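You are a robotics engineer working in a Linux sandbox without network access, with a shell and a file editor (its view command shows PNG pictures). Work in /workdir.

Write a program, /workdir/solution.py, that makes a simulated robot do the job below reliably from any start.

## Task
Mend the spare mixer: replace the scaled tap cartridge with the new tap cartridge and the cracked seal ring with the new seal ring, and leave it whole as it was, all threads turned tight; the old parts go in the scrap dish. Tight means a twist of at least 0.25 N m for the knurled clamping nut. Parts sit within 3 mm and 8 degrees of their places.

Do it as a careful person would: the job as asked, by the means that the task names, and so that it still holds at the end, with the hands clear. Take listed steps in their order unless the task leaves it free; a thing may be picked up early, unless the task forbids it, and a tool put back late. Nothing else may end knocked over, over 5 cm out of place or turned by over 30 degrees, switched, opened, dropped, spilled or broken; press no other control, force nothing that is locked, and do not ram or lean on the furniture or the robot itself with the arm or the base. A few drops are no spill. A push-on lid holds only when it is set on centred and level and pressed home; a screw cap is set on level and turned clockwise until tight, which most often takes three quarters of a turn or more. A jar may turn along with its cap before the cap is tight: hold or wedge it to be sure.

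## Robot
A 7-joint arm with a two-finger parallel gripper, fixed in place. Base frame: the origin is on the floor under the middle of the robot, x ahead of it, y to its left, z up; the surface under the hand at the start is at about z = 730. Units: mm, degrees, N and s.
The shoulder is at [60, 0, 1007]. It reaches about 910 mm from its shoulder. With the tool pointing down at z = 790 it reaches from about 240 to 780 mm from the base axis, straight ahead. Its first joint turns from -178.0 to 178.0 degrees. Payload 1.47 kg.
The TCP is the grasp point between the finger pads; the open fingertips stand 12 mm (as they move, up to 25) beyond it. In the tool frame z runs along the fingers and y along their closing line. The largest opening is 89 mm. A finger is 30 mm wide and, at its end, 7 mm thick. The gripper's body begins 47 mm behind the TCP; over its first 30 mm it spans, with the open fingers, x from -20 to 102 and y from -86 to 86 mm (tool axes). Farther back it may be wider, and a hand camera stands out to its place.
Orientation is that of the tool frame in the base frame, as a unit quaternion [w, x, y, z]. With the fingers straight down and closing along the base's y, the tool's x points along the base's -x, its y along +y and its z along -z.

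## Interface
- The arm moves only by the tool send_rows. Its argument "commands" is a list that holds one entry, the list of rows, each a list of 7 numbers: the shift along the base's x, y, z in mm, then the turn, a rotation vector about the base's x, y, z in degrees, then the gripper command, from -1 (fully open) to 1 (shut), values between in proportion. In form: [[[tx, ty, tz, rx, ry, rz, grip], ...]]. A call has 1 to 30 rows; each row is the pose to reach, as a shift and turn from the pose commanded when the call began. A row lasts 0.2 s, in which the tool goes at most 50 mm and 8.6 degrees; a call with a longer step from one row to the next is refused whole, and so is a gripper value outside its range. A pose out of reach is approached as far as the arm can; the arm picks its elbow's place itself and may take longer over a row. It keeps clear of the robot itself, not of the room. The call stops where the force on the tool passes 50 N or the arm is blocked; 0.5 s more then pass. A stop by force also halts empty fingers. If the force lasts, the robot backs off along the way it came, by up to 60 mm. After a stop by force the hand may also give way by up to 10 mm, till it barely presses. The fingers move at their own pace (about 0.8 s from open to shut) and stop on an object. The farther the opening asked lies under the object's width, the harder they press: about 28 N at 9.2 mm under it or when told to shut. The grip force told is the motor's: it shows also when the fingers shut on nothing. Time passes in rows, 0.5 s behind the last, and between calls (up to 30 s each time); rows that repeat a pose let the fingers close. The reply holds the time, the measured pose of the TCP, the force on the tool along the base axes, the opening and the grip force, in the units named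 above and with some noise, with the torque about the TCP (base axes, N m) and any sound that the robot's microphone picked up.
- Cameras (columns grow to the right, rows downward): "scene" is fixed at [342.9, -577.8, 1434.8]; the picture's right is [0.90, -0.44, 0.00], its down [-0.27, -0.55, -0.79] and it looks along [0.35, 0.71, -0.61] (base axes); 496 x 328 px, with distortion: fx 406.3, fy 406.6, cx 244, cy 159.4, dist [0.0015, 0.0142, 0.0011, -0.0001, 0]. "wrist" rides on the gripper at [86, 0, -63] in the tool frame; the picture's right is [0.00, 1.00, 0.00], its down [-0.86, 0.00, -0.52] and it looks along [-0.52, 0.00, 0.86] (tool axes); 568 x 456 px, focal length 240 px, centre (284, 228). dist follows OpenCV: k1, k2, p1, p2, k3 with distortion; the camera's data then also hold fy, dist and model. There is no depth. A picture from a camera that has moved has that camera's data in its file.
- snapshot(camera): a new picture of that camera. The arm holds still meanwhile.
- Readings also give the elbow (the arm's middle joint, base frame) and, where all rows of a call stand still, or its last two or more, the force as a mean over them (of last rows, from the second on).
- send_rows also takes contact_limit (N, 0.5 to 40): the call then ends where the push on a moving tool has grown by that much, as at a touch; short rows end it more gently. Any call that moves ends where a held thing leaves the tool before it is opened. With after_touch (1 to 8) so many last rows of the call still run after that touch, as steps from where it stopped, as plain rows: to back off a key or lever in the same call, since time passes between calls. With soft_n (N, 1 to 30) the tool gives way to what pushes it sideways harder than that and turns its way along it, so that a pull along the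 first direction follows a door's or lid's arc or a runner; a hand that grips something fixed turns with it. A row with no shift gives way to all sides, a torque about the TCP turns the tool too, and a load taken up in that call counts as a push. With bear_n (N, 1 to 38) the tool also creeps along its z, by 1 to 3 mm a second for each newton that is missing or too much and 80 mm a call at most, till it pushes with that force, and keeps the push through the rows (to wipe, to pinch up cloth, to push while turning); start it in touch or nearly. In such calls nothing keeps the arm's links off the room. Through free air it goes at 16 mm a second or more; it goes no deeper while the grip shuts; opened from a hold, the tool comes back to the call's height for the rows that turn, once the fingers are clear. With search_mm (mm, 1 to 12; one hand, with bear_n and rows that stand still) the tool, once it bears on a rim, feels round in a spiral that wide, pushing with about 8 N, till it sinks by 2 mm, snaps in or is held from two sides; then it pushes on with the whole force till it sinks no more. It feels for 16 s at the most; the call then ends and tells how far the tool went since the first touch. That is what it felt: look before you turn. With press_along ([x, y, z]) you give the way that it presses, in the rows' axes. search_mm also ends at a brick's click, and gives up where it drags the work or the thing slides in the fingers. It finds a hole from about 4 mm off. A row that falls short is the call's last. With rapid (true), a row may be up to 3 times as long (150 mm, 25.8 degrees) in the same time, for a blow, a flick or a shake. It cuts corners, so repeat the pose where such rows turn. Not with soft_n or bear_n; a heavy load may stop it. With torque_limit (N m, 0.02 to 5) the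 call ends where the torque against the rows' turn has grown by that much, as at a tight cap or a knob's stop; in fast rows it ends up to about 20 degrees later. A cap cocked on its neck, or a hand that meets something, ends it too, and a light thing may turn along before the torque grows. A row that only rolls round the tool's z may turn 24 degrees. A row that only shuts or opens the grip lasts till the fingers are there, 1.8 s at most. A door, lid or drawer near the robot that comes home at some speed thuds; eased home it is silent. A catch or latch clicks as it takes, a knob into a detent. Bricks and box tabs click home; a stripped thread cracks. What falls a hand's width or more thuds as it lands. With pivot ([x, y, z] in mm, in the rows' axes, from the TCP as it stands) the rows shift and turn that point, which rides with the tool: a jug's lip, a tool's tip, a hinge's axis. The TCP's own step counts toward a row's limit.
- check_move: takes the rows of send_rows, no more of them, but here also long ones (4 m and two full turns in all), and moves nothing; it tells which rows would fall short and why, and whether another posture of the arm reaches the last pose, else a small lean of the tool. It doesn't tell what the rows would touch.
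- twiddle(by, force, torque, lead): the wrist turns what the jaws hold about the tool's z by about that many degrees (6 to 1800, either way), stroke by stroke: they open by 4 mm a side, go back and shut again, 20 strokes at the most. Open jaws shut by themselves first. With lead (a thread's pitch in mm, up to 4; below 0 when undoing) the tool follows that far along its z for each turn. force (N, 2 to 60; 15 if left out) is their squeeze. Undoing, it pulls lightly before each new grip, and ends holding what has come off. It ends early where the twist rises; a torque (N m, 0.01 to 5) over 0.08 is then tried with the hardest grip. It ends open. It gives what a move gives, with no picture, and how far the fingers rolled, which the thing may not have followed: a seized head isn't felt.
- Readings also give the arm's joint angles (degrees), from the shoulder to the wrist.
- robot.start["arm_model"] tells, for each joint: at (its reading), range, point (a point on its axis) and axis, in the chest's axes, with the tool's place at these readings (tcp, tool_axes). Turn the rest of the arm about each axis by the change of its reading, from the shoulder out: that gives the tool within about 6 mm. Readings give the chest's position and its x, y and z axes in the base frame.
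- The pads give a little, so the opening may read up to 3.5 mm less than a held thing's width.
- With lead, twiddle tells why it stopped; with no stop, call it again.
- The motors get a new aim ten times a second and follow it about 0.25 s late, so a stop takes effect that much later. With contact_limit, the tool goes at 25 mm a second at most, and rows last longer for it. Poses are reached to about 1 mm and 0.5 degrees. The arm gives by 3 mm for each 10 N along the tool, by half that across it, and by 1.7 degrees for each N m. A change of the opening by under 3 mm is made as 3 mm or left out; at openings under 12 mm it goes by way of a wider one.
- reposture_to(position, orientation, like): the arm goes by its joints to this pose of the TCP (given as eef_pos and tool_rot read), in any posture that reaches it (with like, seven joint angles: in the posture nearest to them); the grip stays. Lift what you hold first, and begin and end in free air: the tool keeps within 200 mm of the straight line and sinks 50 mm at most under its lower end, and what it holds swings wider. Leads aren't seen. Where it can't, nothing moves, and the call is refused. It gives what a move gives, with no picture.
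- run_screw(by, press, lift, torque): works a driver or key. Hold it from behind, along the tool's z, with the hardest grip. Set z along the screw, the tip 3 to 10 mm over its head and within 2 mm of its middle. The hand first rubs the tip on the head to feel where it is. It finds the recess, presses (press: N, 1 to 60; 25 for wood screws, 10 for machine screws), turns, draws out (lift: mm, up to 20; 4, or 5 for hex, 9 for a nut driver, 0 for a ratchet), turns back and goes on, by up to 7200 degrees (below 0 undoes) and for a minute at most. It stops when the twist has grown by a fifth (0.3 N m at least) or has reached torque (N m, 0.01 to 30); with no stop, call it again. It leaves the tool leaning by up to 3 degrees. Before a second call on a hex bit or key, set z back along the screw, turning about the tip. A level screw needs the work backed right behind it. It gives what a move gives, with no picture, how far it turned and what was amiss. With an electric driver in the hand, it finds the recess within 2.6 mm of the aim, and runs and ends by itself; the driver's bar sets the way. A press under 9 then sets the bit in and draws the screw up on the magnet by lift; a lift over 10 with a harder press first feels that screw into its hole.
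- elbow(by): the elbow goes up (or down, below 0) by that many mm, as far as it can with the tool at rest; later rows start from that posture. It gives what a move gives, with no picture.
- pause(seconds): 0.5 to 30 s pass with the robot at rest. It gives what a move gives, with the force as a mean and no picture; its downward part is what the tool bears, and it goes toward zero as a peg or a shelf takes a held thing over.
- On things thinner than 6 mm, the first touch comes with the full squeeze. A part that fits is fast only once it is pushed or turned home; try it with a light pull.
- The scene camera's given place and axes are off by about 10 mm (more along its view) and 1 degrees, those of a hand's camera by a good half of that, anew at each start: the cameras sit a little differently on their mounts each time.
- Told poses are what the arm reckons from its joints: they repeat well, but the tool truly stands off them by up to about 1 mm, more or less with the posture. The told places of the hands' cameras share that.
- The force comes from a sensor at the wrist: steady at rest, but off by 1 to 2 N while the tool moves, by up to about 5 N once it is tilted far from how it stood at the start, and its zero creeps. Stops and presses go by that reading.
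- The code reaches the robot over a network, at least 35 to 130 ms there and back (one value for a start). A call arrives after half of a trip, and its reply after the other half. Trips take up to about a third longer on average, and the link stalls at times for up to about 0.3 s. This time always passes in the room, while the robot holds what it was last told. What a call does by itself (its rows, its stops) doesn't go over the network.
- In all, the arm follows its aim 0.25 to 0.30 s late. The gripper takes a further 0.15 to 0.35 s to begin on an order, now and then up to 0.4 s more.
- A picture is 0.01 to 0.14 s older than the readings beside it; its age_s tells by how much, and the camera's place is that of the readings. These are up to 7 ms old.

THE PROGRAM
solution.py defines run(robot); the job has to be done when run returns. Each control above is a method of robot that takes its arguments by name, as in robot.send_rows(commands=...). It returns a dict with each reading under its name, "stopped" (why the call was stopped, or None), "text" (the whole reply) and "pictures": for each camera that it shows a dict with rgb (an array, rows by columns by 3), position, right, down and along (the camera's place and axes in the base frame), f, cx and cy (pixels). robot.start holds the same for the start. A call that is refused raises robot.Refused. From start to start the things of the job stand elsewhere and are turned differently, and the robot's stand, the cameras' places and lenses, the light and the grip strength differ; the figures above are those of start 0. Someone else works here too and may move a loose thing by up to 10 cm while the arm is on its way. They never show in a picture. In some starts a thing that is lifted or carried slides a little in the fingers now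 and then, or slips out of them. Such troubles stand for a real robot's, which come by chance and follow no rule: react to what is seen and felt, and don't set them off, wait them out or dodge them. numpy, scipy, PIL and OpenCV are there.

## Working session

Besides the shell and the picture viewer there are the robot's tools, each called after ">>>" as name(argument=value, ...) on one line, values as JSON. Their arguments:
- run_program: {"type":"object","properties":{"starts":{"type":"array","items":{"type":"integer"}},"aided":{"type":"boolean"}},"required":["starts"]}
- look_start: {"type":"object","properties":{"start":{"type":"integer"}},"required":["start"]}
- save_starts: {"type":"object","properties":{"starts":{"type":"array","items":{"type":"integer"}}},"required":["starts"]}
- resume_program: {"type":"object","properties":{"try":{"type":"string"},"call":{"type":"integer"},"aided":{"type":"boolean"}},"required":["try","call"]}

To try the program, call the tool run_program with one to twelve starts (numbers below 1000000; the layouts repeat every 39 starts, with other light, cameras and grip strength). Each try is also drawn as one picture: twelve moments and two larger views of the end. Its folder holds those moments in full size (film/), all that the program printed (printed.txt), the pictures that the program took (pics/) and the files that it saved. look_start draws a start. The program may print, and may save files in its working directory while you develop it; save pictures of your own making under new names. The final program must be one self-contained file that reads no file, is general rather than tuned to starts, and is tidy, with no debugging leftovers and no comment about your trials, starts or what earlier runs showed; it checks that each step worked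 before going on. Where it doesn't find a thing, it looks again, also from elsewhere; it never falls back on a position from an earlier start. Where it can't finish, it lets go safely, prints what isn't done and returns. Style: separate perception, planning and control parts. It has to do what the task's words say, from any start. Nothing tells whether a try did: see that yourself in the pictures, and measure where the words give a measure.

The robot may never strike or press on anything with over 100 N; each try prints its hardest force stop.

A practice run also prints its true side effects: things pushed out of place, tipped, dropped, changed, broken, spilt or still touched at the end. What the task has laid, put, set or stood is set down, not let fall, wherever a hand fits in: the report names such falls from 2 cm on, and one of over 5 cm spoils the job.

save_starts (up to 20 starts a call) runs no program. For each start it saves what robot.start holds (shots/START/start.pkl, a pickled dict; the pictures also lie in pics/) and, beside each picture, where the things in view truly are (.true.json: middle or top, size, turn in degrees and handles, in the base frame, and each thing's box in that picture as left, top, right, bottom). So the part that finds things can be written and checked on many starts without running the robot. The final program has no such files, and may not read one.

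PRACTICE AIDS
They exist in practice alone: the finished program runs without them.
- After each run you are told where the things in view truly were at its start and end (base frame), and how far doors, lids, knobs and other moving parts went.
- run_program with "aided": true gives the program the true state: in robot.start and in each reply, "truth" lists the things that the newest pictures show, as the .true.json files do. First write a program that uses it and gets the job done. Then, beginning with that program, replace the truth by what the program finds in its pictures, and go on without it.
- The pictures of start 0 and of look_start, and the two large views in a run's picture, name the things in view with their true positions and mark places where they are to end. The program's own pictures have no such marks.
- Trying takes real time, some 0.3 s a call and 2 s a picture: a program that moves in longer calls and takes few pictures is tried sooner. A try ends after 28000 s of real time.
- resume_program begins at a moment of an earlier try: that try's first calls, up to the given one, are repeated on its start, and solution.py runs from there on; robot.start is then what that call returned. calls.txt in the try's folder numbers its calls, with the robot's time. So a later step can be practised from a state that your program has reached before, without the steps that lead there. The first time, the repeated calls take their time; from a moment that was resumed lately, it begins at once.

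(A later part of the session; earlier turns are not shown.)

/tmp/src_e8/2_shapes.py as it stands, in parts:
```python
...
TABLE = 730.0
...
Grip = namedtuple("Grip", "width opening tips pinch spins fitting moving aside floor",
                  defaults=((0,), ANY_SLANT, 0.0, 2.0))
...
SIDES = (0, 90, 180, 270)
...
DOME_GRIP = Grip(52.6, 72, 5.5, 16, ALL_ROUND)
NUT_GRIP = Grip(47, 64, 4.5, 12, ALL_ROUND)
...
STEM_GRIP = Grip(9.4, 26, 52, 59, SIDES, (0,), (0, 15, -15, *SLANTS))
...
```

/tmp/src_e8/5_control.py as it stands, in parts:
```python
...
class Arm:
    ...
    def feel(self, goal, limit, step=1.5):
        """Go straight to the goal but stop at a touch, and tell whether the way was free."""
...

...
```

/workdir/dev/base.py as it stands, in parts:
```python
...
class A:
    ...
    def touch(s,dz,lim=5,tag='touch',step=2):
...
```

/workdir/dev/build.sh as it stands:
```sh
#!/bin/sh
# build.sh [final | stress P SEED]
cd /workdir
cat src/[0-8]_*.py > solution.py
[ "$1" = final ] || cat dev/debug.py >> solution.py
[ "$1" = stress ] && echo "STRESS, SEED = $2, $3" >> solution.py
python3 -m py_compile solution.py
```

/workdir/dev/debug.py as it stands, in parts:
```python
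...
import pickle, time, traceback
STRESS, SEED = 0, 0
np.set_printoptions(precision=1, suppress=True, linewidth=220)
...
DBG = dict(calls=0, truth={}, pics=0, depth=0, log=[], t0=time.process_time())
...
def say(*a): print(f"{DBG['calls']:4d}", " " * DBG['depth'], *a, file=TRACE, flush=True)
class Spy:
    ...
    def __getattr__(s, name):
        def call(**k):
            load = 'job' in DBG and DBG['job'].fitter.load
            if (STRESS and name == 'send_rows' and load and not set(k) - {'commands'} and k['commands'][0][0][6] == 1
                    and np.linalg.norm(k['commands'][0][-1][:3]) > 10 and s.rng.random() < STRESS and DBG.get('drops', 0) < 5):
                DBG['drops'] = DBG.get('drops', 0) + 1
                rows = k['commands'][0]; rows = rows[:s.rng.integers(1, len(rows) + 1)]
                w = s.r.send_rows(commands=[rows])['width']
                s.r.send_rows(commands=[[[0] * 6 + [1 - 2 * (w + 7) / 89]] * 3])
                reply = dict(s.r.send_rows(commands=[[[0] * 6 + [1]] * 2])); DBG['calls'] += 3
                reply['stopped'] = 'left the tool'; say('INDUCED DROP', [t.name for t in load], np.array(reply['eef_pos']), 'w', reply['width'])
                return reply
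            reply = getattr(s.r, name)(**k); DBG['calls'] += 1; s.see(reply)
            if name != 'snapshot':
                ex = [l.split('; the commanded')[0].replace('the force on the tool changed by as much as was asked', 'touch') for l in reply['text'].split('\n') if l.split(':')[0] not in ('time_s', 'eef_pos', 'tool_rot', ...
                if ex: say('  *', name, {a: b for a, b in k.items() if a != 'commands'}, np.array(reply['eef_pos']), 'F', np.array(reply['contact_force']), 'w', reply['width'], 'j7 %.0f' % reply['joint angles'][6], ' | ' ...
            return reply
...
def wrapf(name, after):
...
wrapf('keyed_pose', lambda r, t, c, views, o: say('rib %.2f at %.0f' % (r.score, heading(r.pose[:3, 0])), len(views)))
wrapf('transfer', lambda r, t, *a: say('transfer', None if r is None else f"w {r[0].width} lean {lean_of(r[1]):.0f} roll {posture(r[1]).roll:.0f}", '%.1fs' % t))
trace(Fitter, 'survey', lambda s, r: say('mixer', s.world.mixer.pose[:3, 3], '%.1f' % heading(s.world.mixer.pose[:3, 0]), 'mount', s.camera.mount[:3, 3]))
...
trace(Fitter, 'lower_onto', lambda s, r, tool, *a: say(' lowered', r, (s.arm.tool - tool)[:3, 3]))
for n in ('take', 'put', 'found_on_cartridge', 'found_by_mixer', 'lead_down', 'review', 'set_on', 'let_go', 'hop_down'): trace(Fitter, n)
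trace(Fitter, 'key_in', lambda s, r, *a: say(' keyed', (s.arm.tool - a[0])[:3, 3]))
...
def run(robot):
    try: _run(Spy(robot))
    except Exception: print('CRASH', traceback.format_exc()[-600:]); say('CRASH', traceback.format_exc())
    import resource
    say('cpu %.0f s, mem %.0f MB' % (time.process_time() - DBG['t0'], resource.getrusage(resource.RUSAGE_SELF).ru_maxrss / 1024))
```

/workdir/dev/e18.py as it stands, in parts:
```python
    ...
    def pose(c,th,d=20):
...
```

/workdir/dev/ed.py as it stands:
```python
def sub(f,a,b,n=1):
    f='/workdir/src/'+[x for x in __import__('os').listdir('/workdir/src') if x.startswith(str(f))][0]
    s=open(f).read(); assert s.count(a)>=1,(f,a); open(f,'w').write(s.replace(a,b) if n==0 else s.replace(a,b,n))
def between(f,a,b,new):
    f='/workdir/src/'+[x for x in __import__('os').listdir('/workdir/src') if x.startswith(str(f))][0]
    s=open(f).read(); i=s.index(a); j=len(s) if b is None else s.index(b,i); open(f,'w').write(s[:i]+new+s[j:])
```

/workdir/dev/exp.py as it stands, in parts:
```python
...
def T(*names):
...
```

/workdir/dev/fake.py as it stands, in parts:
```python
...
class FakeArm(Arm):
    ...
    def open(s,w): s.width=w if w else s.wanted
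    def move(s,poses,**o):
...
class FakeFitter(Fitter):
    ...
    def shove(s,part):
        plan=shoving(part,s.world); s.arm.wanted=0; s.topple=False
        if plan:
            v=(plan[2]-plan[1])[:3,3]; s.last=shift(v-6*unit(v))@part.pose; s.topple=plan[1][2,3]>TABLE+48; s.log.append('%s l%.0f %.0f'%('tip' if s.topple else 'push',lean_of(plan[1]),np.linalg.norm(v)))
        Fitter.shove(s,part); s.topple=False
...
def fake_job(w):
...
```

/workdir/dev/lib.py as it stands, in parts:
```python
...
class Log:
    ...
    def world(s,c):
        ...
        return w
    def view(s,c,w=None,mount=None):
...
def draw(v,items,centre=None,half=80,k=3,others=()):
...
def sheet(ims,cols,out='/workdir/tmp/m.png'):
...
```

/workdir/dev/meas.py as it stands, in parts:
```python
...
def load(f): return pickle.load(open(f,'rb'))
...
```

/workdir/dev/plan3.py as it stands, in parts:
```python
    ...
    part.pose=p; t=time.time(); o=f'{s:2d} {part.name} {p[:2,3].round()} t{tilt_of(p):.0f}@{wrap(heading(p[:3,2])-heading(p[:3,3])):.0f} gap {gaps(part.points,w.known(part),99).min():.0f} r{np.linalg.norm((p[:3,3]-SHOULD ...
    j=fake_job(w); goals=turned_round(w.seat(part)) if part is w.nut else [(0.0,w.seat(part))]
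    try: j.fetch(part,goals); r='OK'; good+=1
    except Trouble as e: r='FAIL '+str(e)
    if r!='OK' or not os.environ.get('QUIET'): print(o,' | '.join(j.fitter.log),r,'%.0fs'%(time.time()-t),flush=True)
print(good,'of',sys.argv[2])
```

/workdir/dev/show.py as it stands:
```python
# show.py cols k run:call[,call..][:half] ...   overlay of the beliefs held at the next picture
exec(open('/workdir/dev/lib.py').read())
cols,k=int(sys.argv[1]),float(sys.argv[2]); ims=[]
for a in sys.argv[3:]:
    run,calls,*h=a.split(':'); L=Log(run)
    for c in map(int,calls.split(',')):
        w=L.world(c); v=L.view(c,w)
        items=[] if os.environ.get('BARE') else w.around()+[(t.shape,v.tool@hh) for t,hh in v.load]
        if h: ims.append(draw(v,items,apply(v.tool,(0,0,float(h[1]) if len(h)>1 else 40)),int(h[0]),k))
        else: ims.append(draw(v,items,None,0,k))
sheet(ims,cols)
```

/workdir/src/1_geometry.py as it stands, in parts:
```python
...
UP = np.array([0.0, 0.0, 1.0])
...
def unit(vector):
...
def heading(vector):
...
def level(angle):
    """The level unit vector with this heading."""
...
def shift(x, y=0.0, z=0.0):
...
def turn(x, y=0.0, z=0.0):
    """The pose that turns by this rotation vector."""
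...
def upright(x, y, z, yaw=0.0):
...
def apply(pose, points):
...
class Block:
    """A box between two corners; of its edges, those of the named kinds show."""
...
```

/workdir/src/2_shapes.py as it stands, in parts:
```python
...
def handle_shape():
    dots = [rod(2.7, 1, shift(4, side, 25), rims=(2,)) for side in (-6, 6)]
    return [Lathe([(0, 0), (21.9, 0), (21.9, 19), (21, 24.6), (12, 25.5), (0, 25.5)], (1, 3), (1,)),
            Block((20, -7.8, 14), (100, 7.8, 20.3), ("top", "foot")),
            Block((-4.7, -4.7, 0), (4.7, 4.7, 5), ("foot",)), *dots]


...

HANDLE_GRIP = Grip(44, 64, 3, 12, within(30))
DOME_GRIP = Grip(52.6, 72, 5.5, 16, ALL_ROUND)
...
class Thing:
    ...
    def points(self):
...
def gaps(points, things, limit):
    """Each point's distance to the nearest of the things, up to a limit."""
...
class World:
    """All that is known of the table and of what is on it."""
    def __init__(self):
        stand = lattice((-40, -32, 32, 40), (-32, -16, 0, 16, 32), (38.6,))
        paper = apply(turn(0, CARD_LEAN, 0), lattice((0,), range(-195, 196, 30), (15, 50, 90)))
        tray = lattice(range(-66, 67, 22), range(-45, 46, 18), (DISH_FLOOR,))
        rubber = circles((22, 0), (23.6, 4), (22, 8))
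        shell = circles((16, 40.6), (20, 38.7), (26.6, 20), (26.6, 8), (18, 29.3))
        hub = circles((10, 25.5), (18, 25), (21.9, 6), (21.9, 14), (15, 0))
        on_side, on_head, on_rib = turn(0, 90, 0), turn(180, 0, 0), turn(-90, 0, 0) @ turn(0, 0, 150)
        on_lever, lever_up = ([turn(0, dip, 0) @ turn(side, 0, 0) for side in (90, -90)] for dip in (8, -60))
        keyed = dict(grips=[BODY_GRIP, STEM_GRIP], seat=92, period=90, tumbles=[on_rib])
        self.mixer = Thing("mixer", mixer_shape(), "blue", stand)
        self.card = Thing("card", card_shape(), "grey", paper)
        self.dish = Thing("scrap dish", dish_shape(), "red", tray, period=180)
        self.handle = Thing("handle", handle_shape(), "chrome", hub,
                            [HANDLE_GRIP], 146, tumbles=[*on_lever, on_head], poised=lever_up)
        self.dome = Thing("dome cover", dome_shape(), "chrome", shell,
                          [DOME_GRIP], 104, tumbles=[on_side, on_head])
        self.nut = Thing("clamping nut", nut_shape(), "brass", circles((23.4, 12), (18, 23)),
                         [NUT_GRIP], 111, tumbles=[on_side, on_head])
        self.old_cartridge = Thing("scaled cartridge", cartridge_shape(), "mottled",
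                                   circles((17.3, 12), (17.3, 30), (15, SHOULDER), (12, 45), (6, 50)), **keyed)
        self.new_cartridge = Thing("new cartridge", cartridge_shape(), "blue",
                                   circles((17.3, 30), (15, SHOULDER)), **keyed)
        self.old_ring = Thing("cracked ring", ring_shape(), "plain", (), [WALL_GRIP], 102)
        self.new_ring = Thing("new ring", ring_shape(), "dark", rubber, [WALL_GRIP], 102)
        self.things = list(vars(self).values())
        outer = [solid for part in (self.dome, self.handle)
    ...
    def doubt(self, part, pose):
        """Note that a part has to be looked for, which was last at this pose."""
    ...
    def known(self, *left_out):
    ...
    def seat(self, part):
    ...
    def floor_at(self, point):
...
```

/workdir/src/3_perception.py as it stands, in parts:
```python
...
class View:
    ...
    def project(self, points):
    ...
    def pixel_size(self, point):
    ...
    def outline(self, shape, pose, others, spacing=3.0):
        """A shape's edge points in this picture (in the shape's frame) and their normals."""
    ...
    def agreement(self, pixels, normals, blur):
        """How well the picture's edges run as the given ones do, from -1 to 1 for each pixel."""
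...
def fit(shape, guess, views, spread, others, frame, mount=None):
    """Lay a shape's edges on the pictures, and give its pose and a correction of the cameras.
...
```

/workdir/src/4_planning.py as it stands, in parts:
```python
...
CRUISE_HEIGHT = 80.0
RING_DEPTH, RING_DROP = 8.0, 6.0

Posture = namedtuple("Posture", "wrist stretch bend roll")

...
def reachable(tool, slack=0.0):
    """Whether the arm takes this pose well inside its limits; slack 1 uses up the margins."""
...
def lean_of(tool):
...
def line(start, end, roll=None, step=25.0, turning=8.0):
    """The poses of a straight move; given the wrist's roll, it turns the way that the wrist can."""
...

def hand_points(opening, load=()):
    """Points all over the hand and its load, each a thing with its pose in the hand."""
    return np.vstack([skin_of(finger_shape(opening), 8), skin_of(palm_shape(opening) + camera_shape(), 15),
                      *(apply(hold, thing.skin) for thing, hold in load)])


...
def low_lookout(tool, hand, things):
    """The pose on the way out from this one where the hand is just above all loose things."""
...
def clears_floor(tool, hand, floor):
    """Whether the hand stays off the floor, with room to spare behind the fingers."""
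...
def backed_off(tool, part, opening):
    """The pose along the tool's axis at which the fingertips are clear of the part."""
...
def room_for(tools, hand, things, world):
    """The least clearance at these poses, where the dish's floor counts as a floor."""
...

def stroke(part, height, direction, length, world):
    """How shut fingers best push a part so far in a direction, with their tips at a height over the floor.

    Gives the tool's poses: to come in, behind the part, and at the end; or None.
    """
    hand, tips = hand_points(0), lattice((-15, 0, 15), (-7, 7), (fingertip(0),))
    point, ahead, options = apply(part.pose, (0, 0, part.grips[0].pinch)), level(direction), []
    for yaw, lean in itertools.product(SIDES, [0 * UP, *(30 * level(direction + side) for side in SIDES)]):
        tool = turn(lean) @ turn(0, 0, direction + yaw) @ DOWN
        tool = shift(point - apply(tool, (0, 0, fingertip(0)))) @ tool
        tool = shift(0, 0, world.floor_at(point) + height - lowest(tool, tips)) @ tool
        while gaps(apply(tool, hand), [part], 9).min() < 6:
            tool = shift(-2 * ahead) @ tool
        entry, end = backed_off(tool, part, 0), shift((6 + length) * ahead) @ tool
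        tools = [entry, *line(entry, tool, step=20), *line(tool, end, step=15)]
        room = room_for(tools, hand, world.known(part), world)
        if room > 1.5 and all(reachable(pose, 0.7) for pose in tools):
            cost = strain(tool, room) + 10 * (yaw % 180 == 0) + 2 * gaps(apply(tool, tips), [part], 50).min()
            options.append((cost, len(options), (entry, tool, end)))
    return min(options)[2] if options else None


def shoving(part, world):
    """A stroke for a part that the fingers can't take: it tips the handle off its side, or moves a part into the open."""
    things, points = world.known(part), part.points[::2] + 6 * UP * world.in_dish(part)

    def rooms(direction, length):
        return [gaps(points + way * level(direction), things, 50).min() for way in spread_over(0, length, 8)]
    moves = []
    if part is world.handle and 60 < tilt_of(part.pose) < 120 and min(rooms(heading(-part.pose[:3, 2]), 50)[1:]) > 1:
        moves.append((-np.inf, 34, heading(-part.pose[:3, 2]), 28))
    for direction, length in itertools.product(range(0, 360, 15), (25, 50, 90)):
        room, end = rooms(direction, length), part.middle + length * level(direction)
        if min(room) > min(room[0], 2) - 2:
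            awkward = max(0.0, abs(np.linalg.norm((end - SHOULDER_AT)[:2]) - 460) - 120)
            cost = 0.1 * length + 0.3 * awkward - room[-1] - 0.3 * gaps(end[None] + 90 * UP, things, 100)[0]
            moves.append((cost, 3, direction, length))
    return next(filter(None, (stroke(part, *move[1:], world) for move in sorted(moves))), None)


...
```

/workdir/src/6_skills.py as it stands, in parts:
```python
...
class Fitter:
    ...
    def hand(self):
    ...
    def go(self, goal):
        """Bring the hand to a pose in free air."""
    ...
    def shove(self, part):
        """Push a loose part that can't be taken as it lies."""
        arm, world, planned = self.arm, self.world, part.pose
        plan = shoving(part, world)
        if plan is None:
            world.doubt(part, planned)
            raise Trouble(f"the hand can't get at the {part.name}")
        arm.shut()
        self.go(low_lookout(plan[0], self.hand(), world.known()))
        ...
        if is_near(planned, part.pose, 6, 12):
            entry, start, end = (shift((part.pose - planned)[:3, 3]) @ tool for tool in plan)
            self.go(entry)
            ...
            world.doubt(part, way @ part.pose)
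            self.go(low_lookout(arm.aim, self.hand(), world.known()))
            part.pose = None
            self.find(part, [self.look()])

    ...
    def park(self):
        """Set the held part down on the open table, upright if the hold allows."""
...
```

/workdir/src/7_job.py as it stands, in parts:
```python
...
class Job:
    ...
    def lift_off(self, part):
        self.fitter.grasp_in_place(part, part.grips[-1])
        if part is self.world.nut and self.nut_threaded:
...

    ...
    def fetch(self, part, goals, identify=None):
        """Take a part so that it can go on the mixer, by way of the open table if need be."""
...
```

```bash
cd /workdir && cat > /tmp/e15.py <<'E'
exec(open('/workdir/dev/ed.py').read())
sub(4,'''    for yaw, lean in itertools.product(SIDES, [0 * UP, *(30 * level(direction + side) for side in SIDES)]):
''','''    leans = [0 * UP, *(angle * level(direction + side) for angle in (25, 50) for side in range(0, 360, 45))]
    for yaw, lean in itertools.product(SIDES, leans):
''')
sub(4,'''        while gaps(apply(tool, hand), [part], 9).min() < 6:
''','''        if not (reachable(tool, 1.0) and clears_floor(tool, hand, world.floor_at(point))):
            continue
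        while gaps(apply(tool, hand), [part], 9).min() < 6:
''')
sub(4,'''        room = room_for(tools, hand, world.known(part), world)
        if room > 1.5 and''','''        room = room_for([tool], hand, world.known(part), world)
        room = room_for(tools, hand, world.known(part), world) if room > 1.5 else room
        if room > 1.5 and''')
sub(4,'(25, 50, 90)','(30, 60, 100, 150)')
E
python3 /tmp/e15.py; python3 - <<'E'
s=open('/workdir/dev/plan3.py').read()
s=s.replace("good=0\n","good=0; ims=[]\n").replace("    j=fake_job(w);","""    im=np.full((300,300,3),255,np.uint8); c0=w.mixer.pose[:2,3]
    def dots(P,col):
        for q in P: cv2.circle(im,(int(150-(q[1]-c0[1])/2),int(150-(q[0]-c0[0])/2)),1,col,-1)
    for th in w.known(part): dots(th.points[th.points[:,2]<(760 if th is w.card else 999)],(120,120,120))
    dots(part.points,(0,0,255))
    j=fake_job(w);""").replace("    if r!='OK' or","    if r!='OK':\n        if part.pose is not None: dots(part.points,(255,0,0))\n        cv2.putText(im,str(s),(4,14),0,.5,(0,0,0),1); ims.append(im); sheet(ims,min(5,len(ims)),'/workdir/tmp/f%s.png'%sys.argv[1])\n    if r!='OK' or")
open('/workdir/dev/plan3.py','w').write(s)
E
(QUIET=1 timeout 560 python3 dev/plan3.py 1 14 handle > tmp/b1.txt 2>&1 & QUIET=1 UPR=1 timeout 560 python3 dev/plan3.py 2 40 dome nut new_cartridge > tmp/b2.txt 2>&1; wait); cut -c1-220 tmp/b1.txt tmp/b2.txt; python3 -c "
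exec(open('/workdir/dev/lib.py').read())
sheet([cv2.imread('tmp/f%d.png'%i) for i in (1,2)],1)"
```

```text
18 handle [688.  68.] t90@-86 gap 4 r632: push l25 36 | push l25 36 | push l25 36 | push l0 36 | push l25 36 | push l0 36 | push l25 36 FAIL the handle can't be taken as it should 19s
33 handle [736. -39.] t180@17 gap 10 r677: push l0 36 | push l25 36 | push l0 36 | push l25 36 | push l0 36 | push l25 36 | push l0 36 FAIL the handle can't be taken as it should 83s
17 handle [ 629. -202.] t180@-39 gap 27 r604: push l50 36 | push l25 36 | push l25 36 | push l50 36 | push l50 36 | push l25 36 | push l25 36 FAIL the handle can't be taken as it should 76s
31 handle [793. 145.] t90@149 gap 13 r747: push l25 156 | tip l25 34 | push l25 156 | push l50 36 | push l50 36 FAIL the hand can't get at the handle 22s
10 handle [829. 128.] t90@83 gap 6 r780: push l25 36 FAIL the hand can't get at the handle 7s
9 of 14
17 clamping nut [ 614. -138.] t180@-35 gap 3 r571:  FAIL the hand can't get at the clamping nut 26s
37 dome cover [710. -57.] t0@5 gap 29 r652: push l0 36 FAIL the hand can't get at the dome cover 47s
19 new cartridge [ 750. -143.] t0@11 gap 21 r705:  FAIL the hand can't get at the new cartridge 45s
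37 of 40
```

View /workdir/tmp/m.png

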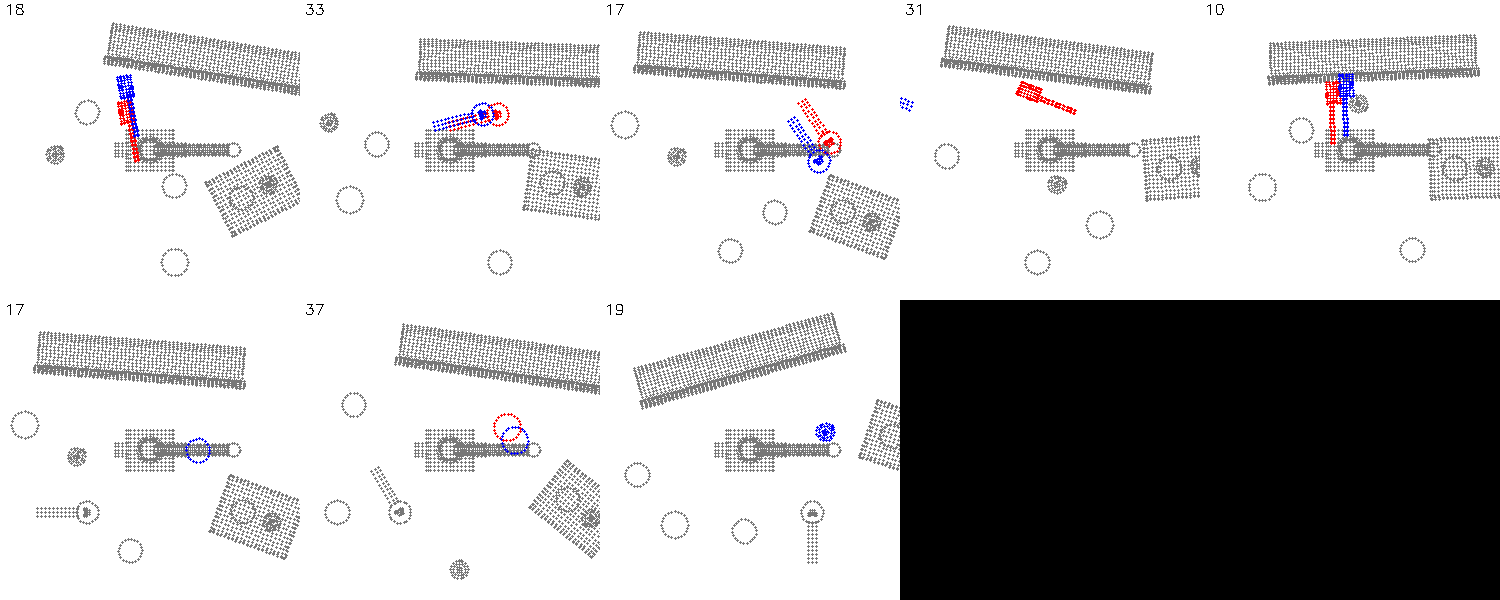

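```bash
cd /workdir && cat > /tmp/e16.py <<'E'
exec(open('/workdir/dev/ed.py').read())
sub(2,'''HANDLE_GRIP = Grip(''','''def high_up(grip, tips):
    """A grip with the fingertips this high, which needs less room but serves only to move the part."""
    return grip._replace(tips=tips, fitting=(), moving=(0,))


HANDLE_GRIP = Grip(''')
sub(2,'[HANDLE_GRIP], 146','[HANDLE_GRIP, high_up(HANDLE_GRIP, 12)], 146')
sub(2,'[DOME_GRIP], 104','[DOME_GRIP, high_up(DOME_GRIP, 16)], 104')
sub(2,'[NUT_GRIP], 111','[NUT_GRIP, high_up(NUT_GRIP, 13)], 111')
sub(7,'part.grips[-1])','STEM_GRIP if STEM_GRIP in part.grips else part.grips[0])')
E
python3 /tmp/e16.py; python3 - <<'E'
s=open('/workdir/dev/debug.py').read()
s=s.replace("            load = 'job' in DBG","            if DBG['calls'] > CAP: raise SystemExit\n            load = 'job' in DBG").replace("STRESS, SEED = 0, 0","STRESS, SEED, CAP = 0, 0, 1000")
s=s.replace("    except Exception: print('CRASH'","    except SystemExit: print('Not done: CAP')\n    except Exception: print('CRASH'")
s=s.replace("'let_go', 'hop_down')","'let_go', 'hop_down', 'shove')")
s=s.replace("wrapf('transfer'","wrapf('shoving', lambda r, t, *a: say('shoving', r and (r[1][:3, 3], (r[2] - r[1])[:3, 3], round(lean_of(r[1]))), '%.1fs' % t))\nwrapf('transfer'")
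open('/workdir/dev/debug.py','w').write(s)
E
grep -n "INDUCED" runs/044_start8/trace.txt | head -3; sed -n 24,34p runs/044_start8/calls.txt | cut -c1-150
cat > /tmp/x1.py <<'E'
def exp(job,f,arm,world):
    h=world.handle; h.pose=None; h.last_place=np.array([430,40,800.]); world.astray.add(h)
    f.grip=HANDLE_GRIP; arm.open(64)
    job.fetch(h,[(0.0,world.seat(h))]); T('handle')
    # lay it on its head: by way of lever-up
    f.park()
E
python3 dev/exp.py 044_start8 31 /tmp/x1.py
```

```text
15:  26     INDUCED DROP ['handle'] [464.6  57.4 836. ] w 0.0
24 79.5 s send_rows
25 81.0 s send_rows
26 82.8 s send_rows
27 84.4 s pause
28 86.2 s send_rows
29 89.0 s send_rows
30 91.7 s send_rows
31 91.8 s snapshot
32 101.6 s send_rows
33 101.7 s snapshot
34 112.5 s send_rows
```

>>> resume_program(try="044_start8", call=31, aided=true)

```text
start 8: the program ran to its end; ended at 326 s after 74 calls; force stops 0; side effects: none; picture: runs/045_start8/film.png
truly, at the start (base frame, mm): new tap cartridge middle [746.0, 312.0, 764.0], turned -19.0 degrees; new seal ring middle [412.0, 171.0, 734.0], turned 35.0 degrees; dome cover middle [615.0, 108.0, 854.0], turned -90.0 degrees; tap handle middle [615.0, 69.0, 889.0], turned -90.0 degrees; scrap dish top [549.0, -189.0, 734.0], turned -65.0 degrees
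truly, at the end (base frame, mm): new seal ring middle [412.0, 171.0, 734.0], turned 35.0 degrees; tap handle middle [431.0, -39.0, 747.0], turned 159.0 degrees; scrap dish top [549.0, -189.0, 734.0], turned -65.0 degrees; scrap dish middle [549.0, -189.0, 744.0], turned -65.0 degrees; tap leaflet middle [820.0, 4.0, 863.0], turned -101.0 degrees
CRASH andle')
    ~~~~~~~~~^^^^^^^^^^^^^^^^^^^^^^^^^
  File "solution.py", line 2251, in fetch
    self.shift_aside(part)
    ~~~~~~~~~~~~~~~~^^^^^^
  File "solution.py", line 2451, in new
    try: r = old(self, *a, **k)
             ~~~^^^^^^^^^^^^^^^
  File "solution.py", line 2235, in shift_aside
    fitter.shove(part)
    ~~~~~~~~~~~~^^^^^^
  File "solution.py", line 2451, in new
    try: r = old(self, *a, **k)
             ~~~^^^^^^^^^^^^^^^
  File "solution.py", line 1897, in shove
    raise Trouble(f"the hand can't get at the {part.name}")
<run_path>.Trouble: the hand can't get at the handle
```

```bash
cd /workdir && head -30 runs/045_start8/trace.txt | cut -c1-210; python3 dev/show.py 2 1 045_start8:$(python3 -c "
import pickle;L=pickle.load(open('runs/045_start8/log.pkl','rb'));print(','.join(str(e['call']) for e in L[-2:]))")
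```

```text
   3   locate handle [3] 0.28/0.32/0.28/0.27 [420.1  45.4 746.4] yaw -158 tilt 90 | err [-0.9  1.4 -0.6] truth yaw -156 tilt 90 4.9s
   9    confirmed True 0.20/0.28/0.22/0.26 [419.4  46.4 746.4] yaw -160 tilt 90 | err [-1.6  2.4 -0.6] truth yaw -156 tilt 90
   9  shift_aside handle
   9   take handle
   9    transfer None 0.0s
   9   take handle
   9    transfer None 0.0s
   9   take handle
   9    transfer None 0.0s
   9   shove handle
   9    shoving (array([443.6,  92.9, 788.9]), array([ 11.8, -31.9,   0. ]), 25) 1.0s
  12     locate handle [12] 0.30/0.17/0.25/0.30/0.13 [420.2  43.8 746.4] yaw -156 tilt 90 | err [-0.8 -0.2 -0.6] truth yaw -156 tilt 90 7.0s
  19     locate handle [19] 0.16/0.33/0.30/0.13 [426.9  24.3 746.4] yaw -163 tilt 90 | err [-1.1 -0.7 -0.6] truth yaw -163 tilt 90 6.1s
  19  shift_aside handle
  19   take handle
  19    transfer None 0.0s
  19   take handle
  19    transfer None 0.0s
  19   take handle
  19    transfer None 0.0s
  19   shove handle
  19    shoving (array([454. ,  69.1, 788.9]), array([  9.7, -32.6,   0. ]), 25) 1.1s
  21     locate handle [21] 0.30/0.16/0.30/0.31/0.13 [426.6  24.7 746.4] yaw -164 tilt 90 | err [-1.4 -0.3 -0.6] truth yaw -163 tilt 90 5.7s
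  24      * send_rows {'contact_limit': 8} [461.2  45.3 790.5] F [-0.9  0.5  0.4] w 0.0 j7 39 stopped in row 12: touch
  27     locate handle [27] 0.15/0.36/0.31/0.17 [431.6  10.6 746.4] yaw -173 tilt 90 | err [-1.4 -0.4 -0.6] truth yaw -173 tilt 90 6.0s
  27  shift_aside handle
  27   take handle
  27    transfer None 0.0s
  27   take handle
  27    transfer None 0.0s
```

View /workdir/tmp/m.png

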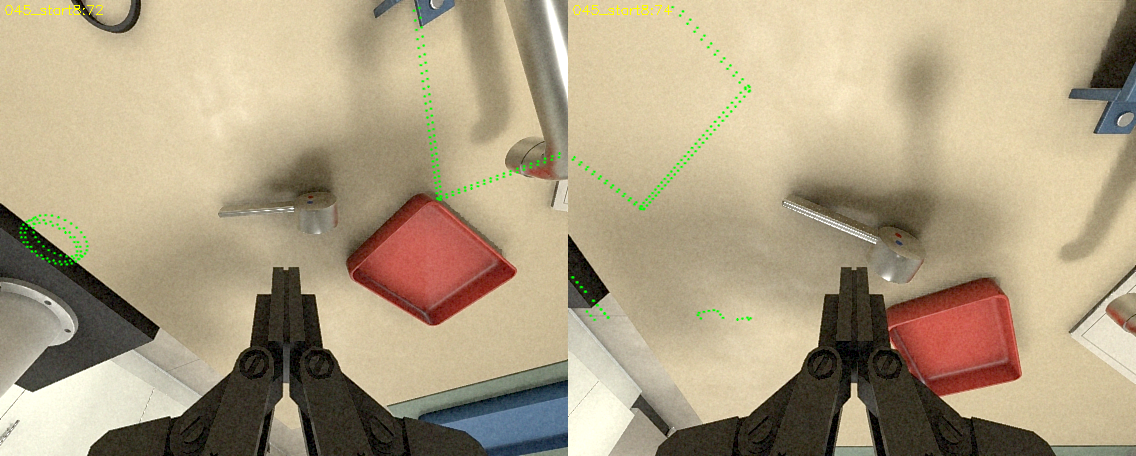

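```bash
cd /workdir && cat > /tmp/e17.py <<'E'
exec(open('/workdir/dev/ed.py').read())
sub(4,'''def stroke(part, height, direction, length, world):
    """How shut fingers best push a part so far in a direction, with their tips at a height over the floor.

    Gives the tool's poses: to come in, behind the part, and at the end; or None.
''','''def stroke(part, direction, height, way, world):
    """How shut fingers best push a part in a direction, starting with their tips at a height over the floor.

    The way lists how far ahead and up they go from the touch.  Gives the tool's poses: to come in,
    behind the part, and along the way; or None.
''')
sub(4,'''        entry, end = backed_off(tool, part, 0), shift((6 + length) * ahead) @ tool
        tools = [entry, *line(entry, tool, step=20), *line(tool, end, step=15)]
''','''        stations = [backed_off(tool, part, 0), tool, *(shift((6 + far) * ahead + up * UP) @ tool for far, up in way)]
        tools = stations[:1] + lines(stations, 15)
''')
sub(4,'(cost, len(options), (entry, tool, end))','(cost, len(options), stations)')
sub(4,'moves.append((-np.inf, 34, heading(-part.pose[:3, 2]), 28))','moves.append((-np.inf, heading(-part.pose[:3, 2]), 28, TIPPING))')
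sub(4,'moves.append((cost, 3, direction, length))','moves.append((cost, direction, 3, ((length, 0),)))')
sub(4,'RING_DEPTH, RING_DROP = 8.0, 6.0\n','RING_DEPTH, RING_DROP = 8.0, 6.0\nTIPPING = ((-2, 0), (13, 15), (38, 15))\n')
sub(4,'''def hand_points(''','''def lines(stations, step):
    """The poses of straight moves from each station to the next."""
    return [pose for start, end in zip(stations, stations[1:]) for pose in line(start, end, step=step)]


def hand_points(''')
between(6,'            entry, start, end = (shift((part.pose','            self.go(low_lookout(arm.aim, self.hand(), world.known()))\n            part.pose = None','''            entry, start, *way = (shift((part.pose - planned)[:3, 3]) @ tool for tool in plan)
            self.go(entry)
            if arm.feel(start, 4, 3.0):
                arm.move(lines([start, *way], 3.0), contact_limit=8)
            gone = shift((arm.tool - start)[:3, 3])
            arm.feel(shift(-6 * unit((way[0] - start)[:3, 3])) @ gone @ entry, 10, 4.0)
            world.doubt(part, gone @ part.pose)
''')
E
python3 /tmp/e17.py; sed -i 's/(r\[2\] - r\[1\])/(r[-1] - r[1])/' dev/debug.py; sed -i 's/v=(plan\[2\]-plan\[1\])\[:3,3\]/v=(plan[-1]-plan[1])[:3,3]*(1,1,0)/; s/s.topple=plan\[1\]\[2,3\]>TABLE+48/s.topple=len(plan)>3/' dev/fake.py
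sed -i "s/        s.E={}/        s.E={}; P=P[-len(L):] if os.path.exists(s.dir+'\/trace.txt') and len(P)>len(L)+1 else P/" dev/lib.py
cat > /tmp/x1.py <<'E'
def exp(job,f,arm,world):
    h=world.handle; h.pose=None; h.last_place=np.array([430,40,800.]); world.astray.add(h)
    f.grip=HANDLE_GRIP; arm.open(64)
    job.fetch(h,[(0.0,world.seat(h))]); T('handle')
    f.park()
E
python3 dev/exp.py 044_start8 31 /tmp/x1.py
```

```text
(no output)
```

>>> resume_program(try="044_start8", call=31, aided=true)

```text
start 8: the program ran to its end; ended at 397 s after 87 calls; force stops 0; side effects: none; picture: runs/046_start8/film.png
truly, at the start (base frame, mm): new tap cartridge middle [746.0, 312.0, 764.0], turned -19.0 degrees; new seal ring middle [412.0, 171.0, 734.0], turned 35.0 degrees; dome cover middle [615.0, 108.0, 854.0], turned -90.0 degrees; tap handle middle [615.0, 69.0, 889.0], turned -90.0 degrees; scrap dish top [549.0, -189.0, 734.0], turned -65.0 degrees
truly, at the end (base frame, mm): new tap cartridge middle [746.0, 312.0, 764.0], turned -19.0 degrees; new seal ring middle [412.0, 171.0, 734.0], turned 35.0 degrees; dome cover middle [615.0, 108.0, 854.0], turned -90.0 degrees; tap handle middle [428.0, 33.0, 746.0], turned -164.0 degrees; scaled tap cartridge middle [614.0, 108.0, 856.0], turned -90.0 degrees; scrap dish top [549.0, -189.0, 734.0], turned -65.0 degrees; scrap dish middle [549.0, -189.0, 744.0], turned -65.0 degrees; tap leaflet middle [820.0, 4.0, 863.0], turned -101.0 degrees
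CRASH Traceback (most recent call last):
  File "solution.py", line 2509, in run
    try: _run(Spy(robot))
         ~~~~^^^^^^^^^^^^
  File "solution.py", line 2533, in _run
    exp(job,f,job.arm,job.world)
    ~~~^^^^^^^^^^^^^^^^^^^^^^^^^
  File "solution.py", line 2519, in exp
    job.fetch(h,[(0.0,world.seat(h))]); T('handle')
    ~~~~~~~~~^^^^^^^^^^^^^^^^^^^^^^^^^
  File "solution.py", line 2259, in fetch
    raise Trouble(f"the {part.name} can't be taken as it should")
<run_path>.Trouble: the handle can't be taken as it should
```

```bash
cd /workdir && grep -vE "take handle|transfer None" runs/046_start8/trace.txt | head -24 | cut -c1-190
```

```text
   3   locate handle [3] 0.25/0.28/0.39/0.26 [420.   46.1 746.4] yaw -159 tilt 90 | err [-1.   2.1 -0.6] truth yaw -156 tilt 90 4.6s
   9    confirmed True 0.19/0.25/0.23/0.23 [419.5  46.3 746.4] yaw -160 tilt 90 | err [-1.5  2.3 -0.6] truth yaw -156 tilt 90
   9  shift_aside handle
   9   shove handle
   9    shoving (array([443.7,  92.6, 782.2]), array([ 15.2, -41.3,  15. ]), 0) 1.2s
  13     locate handle [13] 0.26/0.20/0.29/0.28/0.34 [416.8  52.4 746.4] yaw -156 tilt 90 | err [-4.2  8.4 -0.6] truth yaw -156 tilt 90 BADEST 4.6s
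  13  shift_aside handle
  13   shove handle
  13    shoving (array([437.9, 100.2, 782.2]), array([ 18. , -40.1,  15. ]), 0) 1.1s
  15     locate handle [15] 0.31/0.37/0.31/0.19/0.41 [416.7  52.1 746.4] yaw -155 tilt 90 | err [-4.3  8.1 -0.6] truth yaw -156 tilt 90 BADEST 4.7s
  21     locate handle [21] 0.23/0.22/0.25/0.22 none 4.7s
  24     locate handle [24] 0.21/0.34/0.24/0.24 [423.6  37.8 746.4] yaw -158 tilt 90 | err [-1.4 -1.2 -0.6] truth yaw -159 tilt 90 4.4s
  31      confirmed True 0.23/0.26/0.21/0.26 [423.1  40.9 746.4] yaw -162 tilt 90 | err [-1.9  1.9 -0.6] truth yaw -159 tilt 90
  31  shift_aside handle
  31   shove handle
  31    shoving (array([449.1,  86.2, 782.2]), array([ 13.7, -41.8,  15. ]), 0) 1.2s
  34     locate handle [34] 0.26/0.18/0.27/0.25/0.30 [420.3  47.5 746.4] yaw -159 tilt 90 | err [-4.7  8.5 -0.6] truth yaw -159 tilt 90 BADEST 4.9s
  34  shift_aside handle
  34   shove handle
  34    shoving (array([443.9,  94.1, 782.2]), array([ 15.8, -41. ,  15. ]), 0) 1.2s
  36     locate handle [36] 0.31/0.23/0.31/0.25/0.24 [420.4  47.6 746.4] yaw -158 tilt 90 | err [-4.6  8.6 -0.6] truth yaw -159 tilt 90 BADEST 5.0s
  42     locate handle [42] 0.20/0.22/0.23/0.18 none 4.3s
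  44     locate handle [44] 0.21/0.32/0.26/0.26 [424.2  38.9 746.4] yaw -161 tilt 90 | err [-0.8  0.9  0.4] truth yaw -159 tilt 90 4.5s
  50      confirmed True 0.21/0.27/0.19/0.23 [423.4  40.1 746.4] yaw -162 tilt 90 | err [-1.6  2.1  0.4] truth yaw -159 tilt 90
```

```bash
cd /workdir && cat > /tmp/v8.py <<'E'
exec(open('/workdir/dev/lib.py').read())
L=Log('046_start8'); ims=[]; t=World().handle
for c in (5,7,9,13,15,21):
    c=min(L.E,key=lambda k:abs(k-c)); v=L.view(c); tr=v.truth['tap handle']; C=np.array(tr['centre'],float)
    p=upright(0,0,TABLE,tr['yaw'])@t.tumbled[0]; p=shift((C-apply(p,t.centre))*(1,1,0))@p
    h=int(72/v.pixel_size(C)); ims.append(draw(v,[(t.shape,p)],C,h,235/h))
sheet(ims,3)
E
python3 /tmp/v8.py
```

```text
(no output)
```

View /workdir/tmp/m.png

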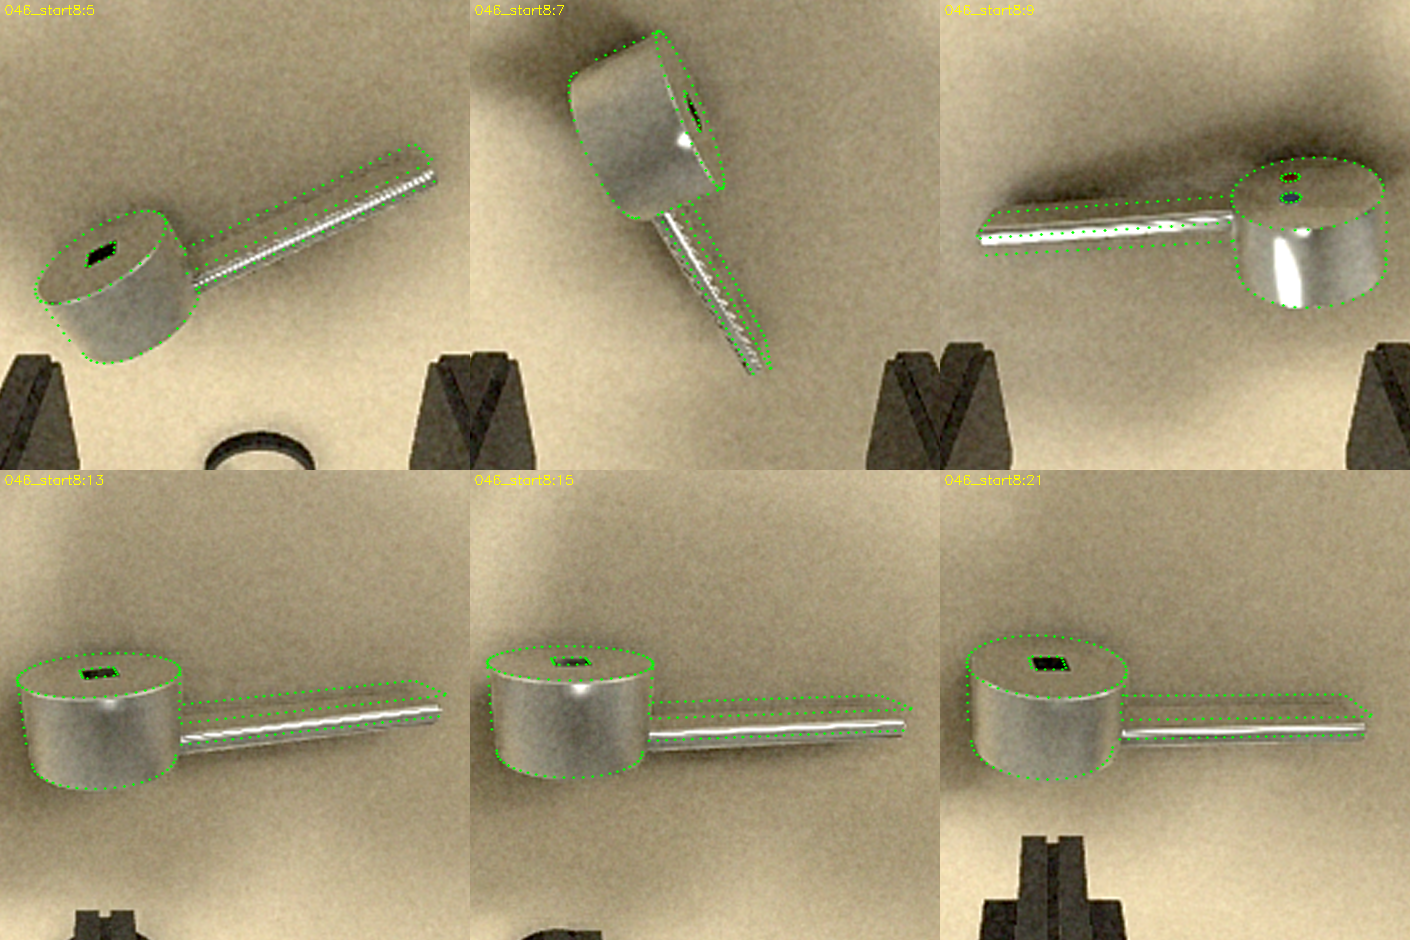

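```bash
cd /workdir && cat > /tmp/v9.py <<'E'
exec(open('/workdir/dev/lib.py').read())
t=World().handle; hub=[s for i,s in enumerate(t.shape) if i!=1]; sets={'side':[],'up':[]}
def add(kind,L,cs,p):
    vs=[L.view(c) for c in cs]; p=fit(hub,p,vs,(2,2,0,0,0,0.3),[],shift(p[:3,3]))[0]; sets[kind]+=[(v,p) for v in vs]
L=Log('046_start8')
for cs in ((3,5,7,9,13,15),(21,24,27,29,31)):
    cs=[min(L.E,key=lambda k:abs(k-c)) for c in cs]; tr=L.E[cs[-1]]['truth']['tap handle']; C=np.array(tr['centre'],float)
    p=upright(0,0,TABLE,tr['yaw'])@t.tumbled[0]; add('side',L,cs,shift((C-apply(p,t.centre))*(1,1,0))@p)
for r in ('040_start55','040_start56','040_start57','041_start64','041_start65','041_start66','042_start72','042_start73'):
    L=Log(r); cs=list(L.E); w=L.world(cs[-1]); add('up',L,cs[3:7],w.seat(w.handle))
def score(kind,z0,z1,hw,x1,slope,shown=("top","foot")):
    b=Block((20,-hw,z0),(x1,hw,z1),shown,turn(0,-slope,0)); tot=n=0
    for v,p in sets[kind]:
        P,N=v.outline([b],p,[(hub,p)]); 
        if len(P): tot+=v.agreement(v.project(apply(p,P)),N,0.5).sum(); n+=len(P)
    return tot/n
x=np.array([14,20.3,7.8,100,0.]); f=lambda x:(score('side',*x),score('up',*x)); print(x,np.array(f(x)))
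for x in (np.array([16.5,23,7.5,99,0.]),np.array([15,21,7.5,99,1.5])):
  for step in (1,.5,.25):
    for _ in range(2):
        for d in np.array([(1,0,0,0,0),(0,1,0,0,0),(1,1,0,0,0),(0,0,1,0,0),(0,0,0,2,0),(0,0,0,0,1),(-1,-1,0,0,1)]):
            x=max((x+k*step*d for k in (-1,0,1)),key=lambda y:sum(f(y)))
  print(x,np.array(f(x)))
E
python3 /tmp/v9.py
```

```text
[ 14.   20.3   7.8 100.    0. ] [0.11 0.19]
[17.5  23.25  7.   99.    0.  ] [0.35 0.36]
[17.5  23.25  7.   99.    0.  ] [0.35 0.36]
```

```bash
cd /workdir && python3 - <<'E'
exec(open('/workdir/dev/ed.py').read())
sub(2,'Block((20, -7.8, 14), (100, 7.8, 20.3)','Block((20, -7, 17.5), (99, 7, 23.3)')
sub(2,'for dip in (8, -60)','for dip in (8.7, -60)')
E
python3 dev/exp.py 044_start8 31 /tmp/x1.py
```

```text
(no output)
```

>>> resume_program(try="044_start8", call=31, aided=true)

```text
start 8: the program ran to its end; ended at 206 s after 48 calls; force stops 0; side effects: none; picture: runs/047_start8/film.png
truly, at the start (base frame, mm): new tap cartridge middle [746.0, 312.0, 764.0], turned -19.0 degrees; new seal ring middle [412.0, 171.0, 734.0], turned 35.0 degrees; dome cover middle [615.0, 108.0, 854.0], turned -90.0 degrees; tap handle middle [615.0, 69.0, 889.0], turned -90.0 degrees; scrap dish top [549.0, -189.0, 734.0], turned -65.0 degrees
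truly, at the end (base frame, mm): new seal ring middle [412.0, 171.0, 734.0], turned 35.0 degrees; dome cover middle [615.0, 108.0, 854.0], turned -90.0 degrees; tap handle middle [431.0, 39.0, 743.0], turned -150.0 degrees; scaled tap cartridge middle [614.0, 108.0, 856.0], turned -90.0 degrees; scrap dish top [549.0, -189.0, 734.0], turned -65.0 degrees; scrap dish middle [549.0, -189.0, 744.0], turned -65.0 degrees; tap leaflet middle [820.0, 4.0, 863.0], turned -101.0 degrees
```

```bash
cd /workdir && grep -vE "take handle|transfer None" runs/047_start8/trace.txt | head -24 | cut -c1-190
```

```text
   3   locate handle [3] 0.26/0.33/0.28/0.23 [421.   44.1 746. ] yaw -156 tilt 90 | err [-0.   0.1 -1. ] truth yaw -156 tilt 90 3.4s
   9    confirmed True 0.19/0.27/0.20/0.27 [420.7  44.  746. ] yaw -156 tilt 90 | err [-0.3 -0.  -1. ] truth yaw -156 tilt 90
   9  shift_aside handle
   9   shove handle
   9    shoving (array([441.2,  91.6, 782.2]), array([ 18.1, -40.1,  15. ]), 0) 0.9s
  13     locate handle [13] 0.26/0.20/0.26/0.23/0.20 [418.4  49.6 746. ] yaw -156 tilt 90 | err [-2.6  5.6 -1. ] truth yaw -156 tilt 90 BADEST 3.2s
  13  shift_aside handle
  13   shove handle
  13    shoving (array([438.8,  97.2, 782.2]), array([ 18.1, -40.1,  15. ]), 0) 0.9s
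  15     locate handle [15] 0.37/0.25/0.37/0.24/0.30 [420.7  44.2 746. ] yaw -156 tilt 90 | err [-0.3  0.2 -1. ] truth yaw -156 tilt 90 3.2s
  15  shift_aside handle
  15   shove handle
  15    shoving (array([441.3,  91.7, 782.2]), array([ 18. , -40.2,  15. ]), 0) 0.9s
  17     locate handle [17] 0.30/0.21/0.30/0.23/0.24 [420.6  44.3 746. ] yaw -156 tilt 90 | err [-0.4  0.3 -1. ] truth yaw -156 tilt 90 3.3s
  24     locate handle [24] 0.21/0.37/0.24/0.20 [429.3  31.  746. ] yaw -166 tilt 90 | err [-0.7 -0.  -1. ] truth yaw -166 tilt 90 3.0s
  24  shift_aside handle
  24   shove handle
  24    shoving (array([457.7,  74.3, 782.2]), array([ 10.8, -42.6,  15. ]), 0) 0.9s
  26     locate handle [26] 0.30/0.24/0.30/0.27/0.25 [429.2  31.4 746. ] yaw -166 tilt 90 | err [-0.8  0.4 -1. ] truth yaw -166 tilt 90 3.6s
  32     locate handle [32] 0.54/0.23/0.18/0.32 [435.8  -4.7 743. ] yaw -172 tilt 0 | err [-1.2  1.3 -0. ] truth yaw -171 tilt 0 3.6s
  32   transfer w 44 lean 0 roll 7 0.0s
  35    locate handle [35] 0.45 [436.1  -5.8 743. ] yaw -171 tilt 0 | err [-0.9  0.2  0. ] truth yaw -171 tilt 0 0.2s
  35   grasp handle
  38    held w 43.6 [474.4   0.9 756.9] lean 0 j7 15/6
```

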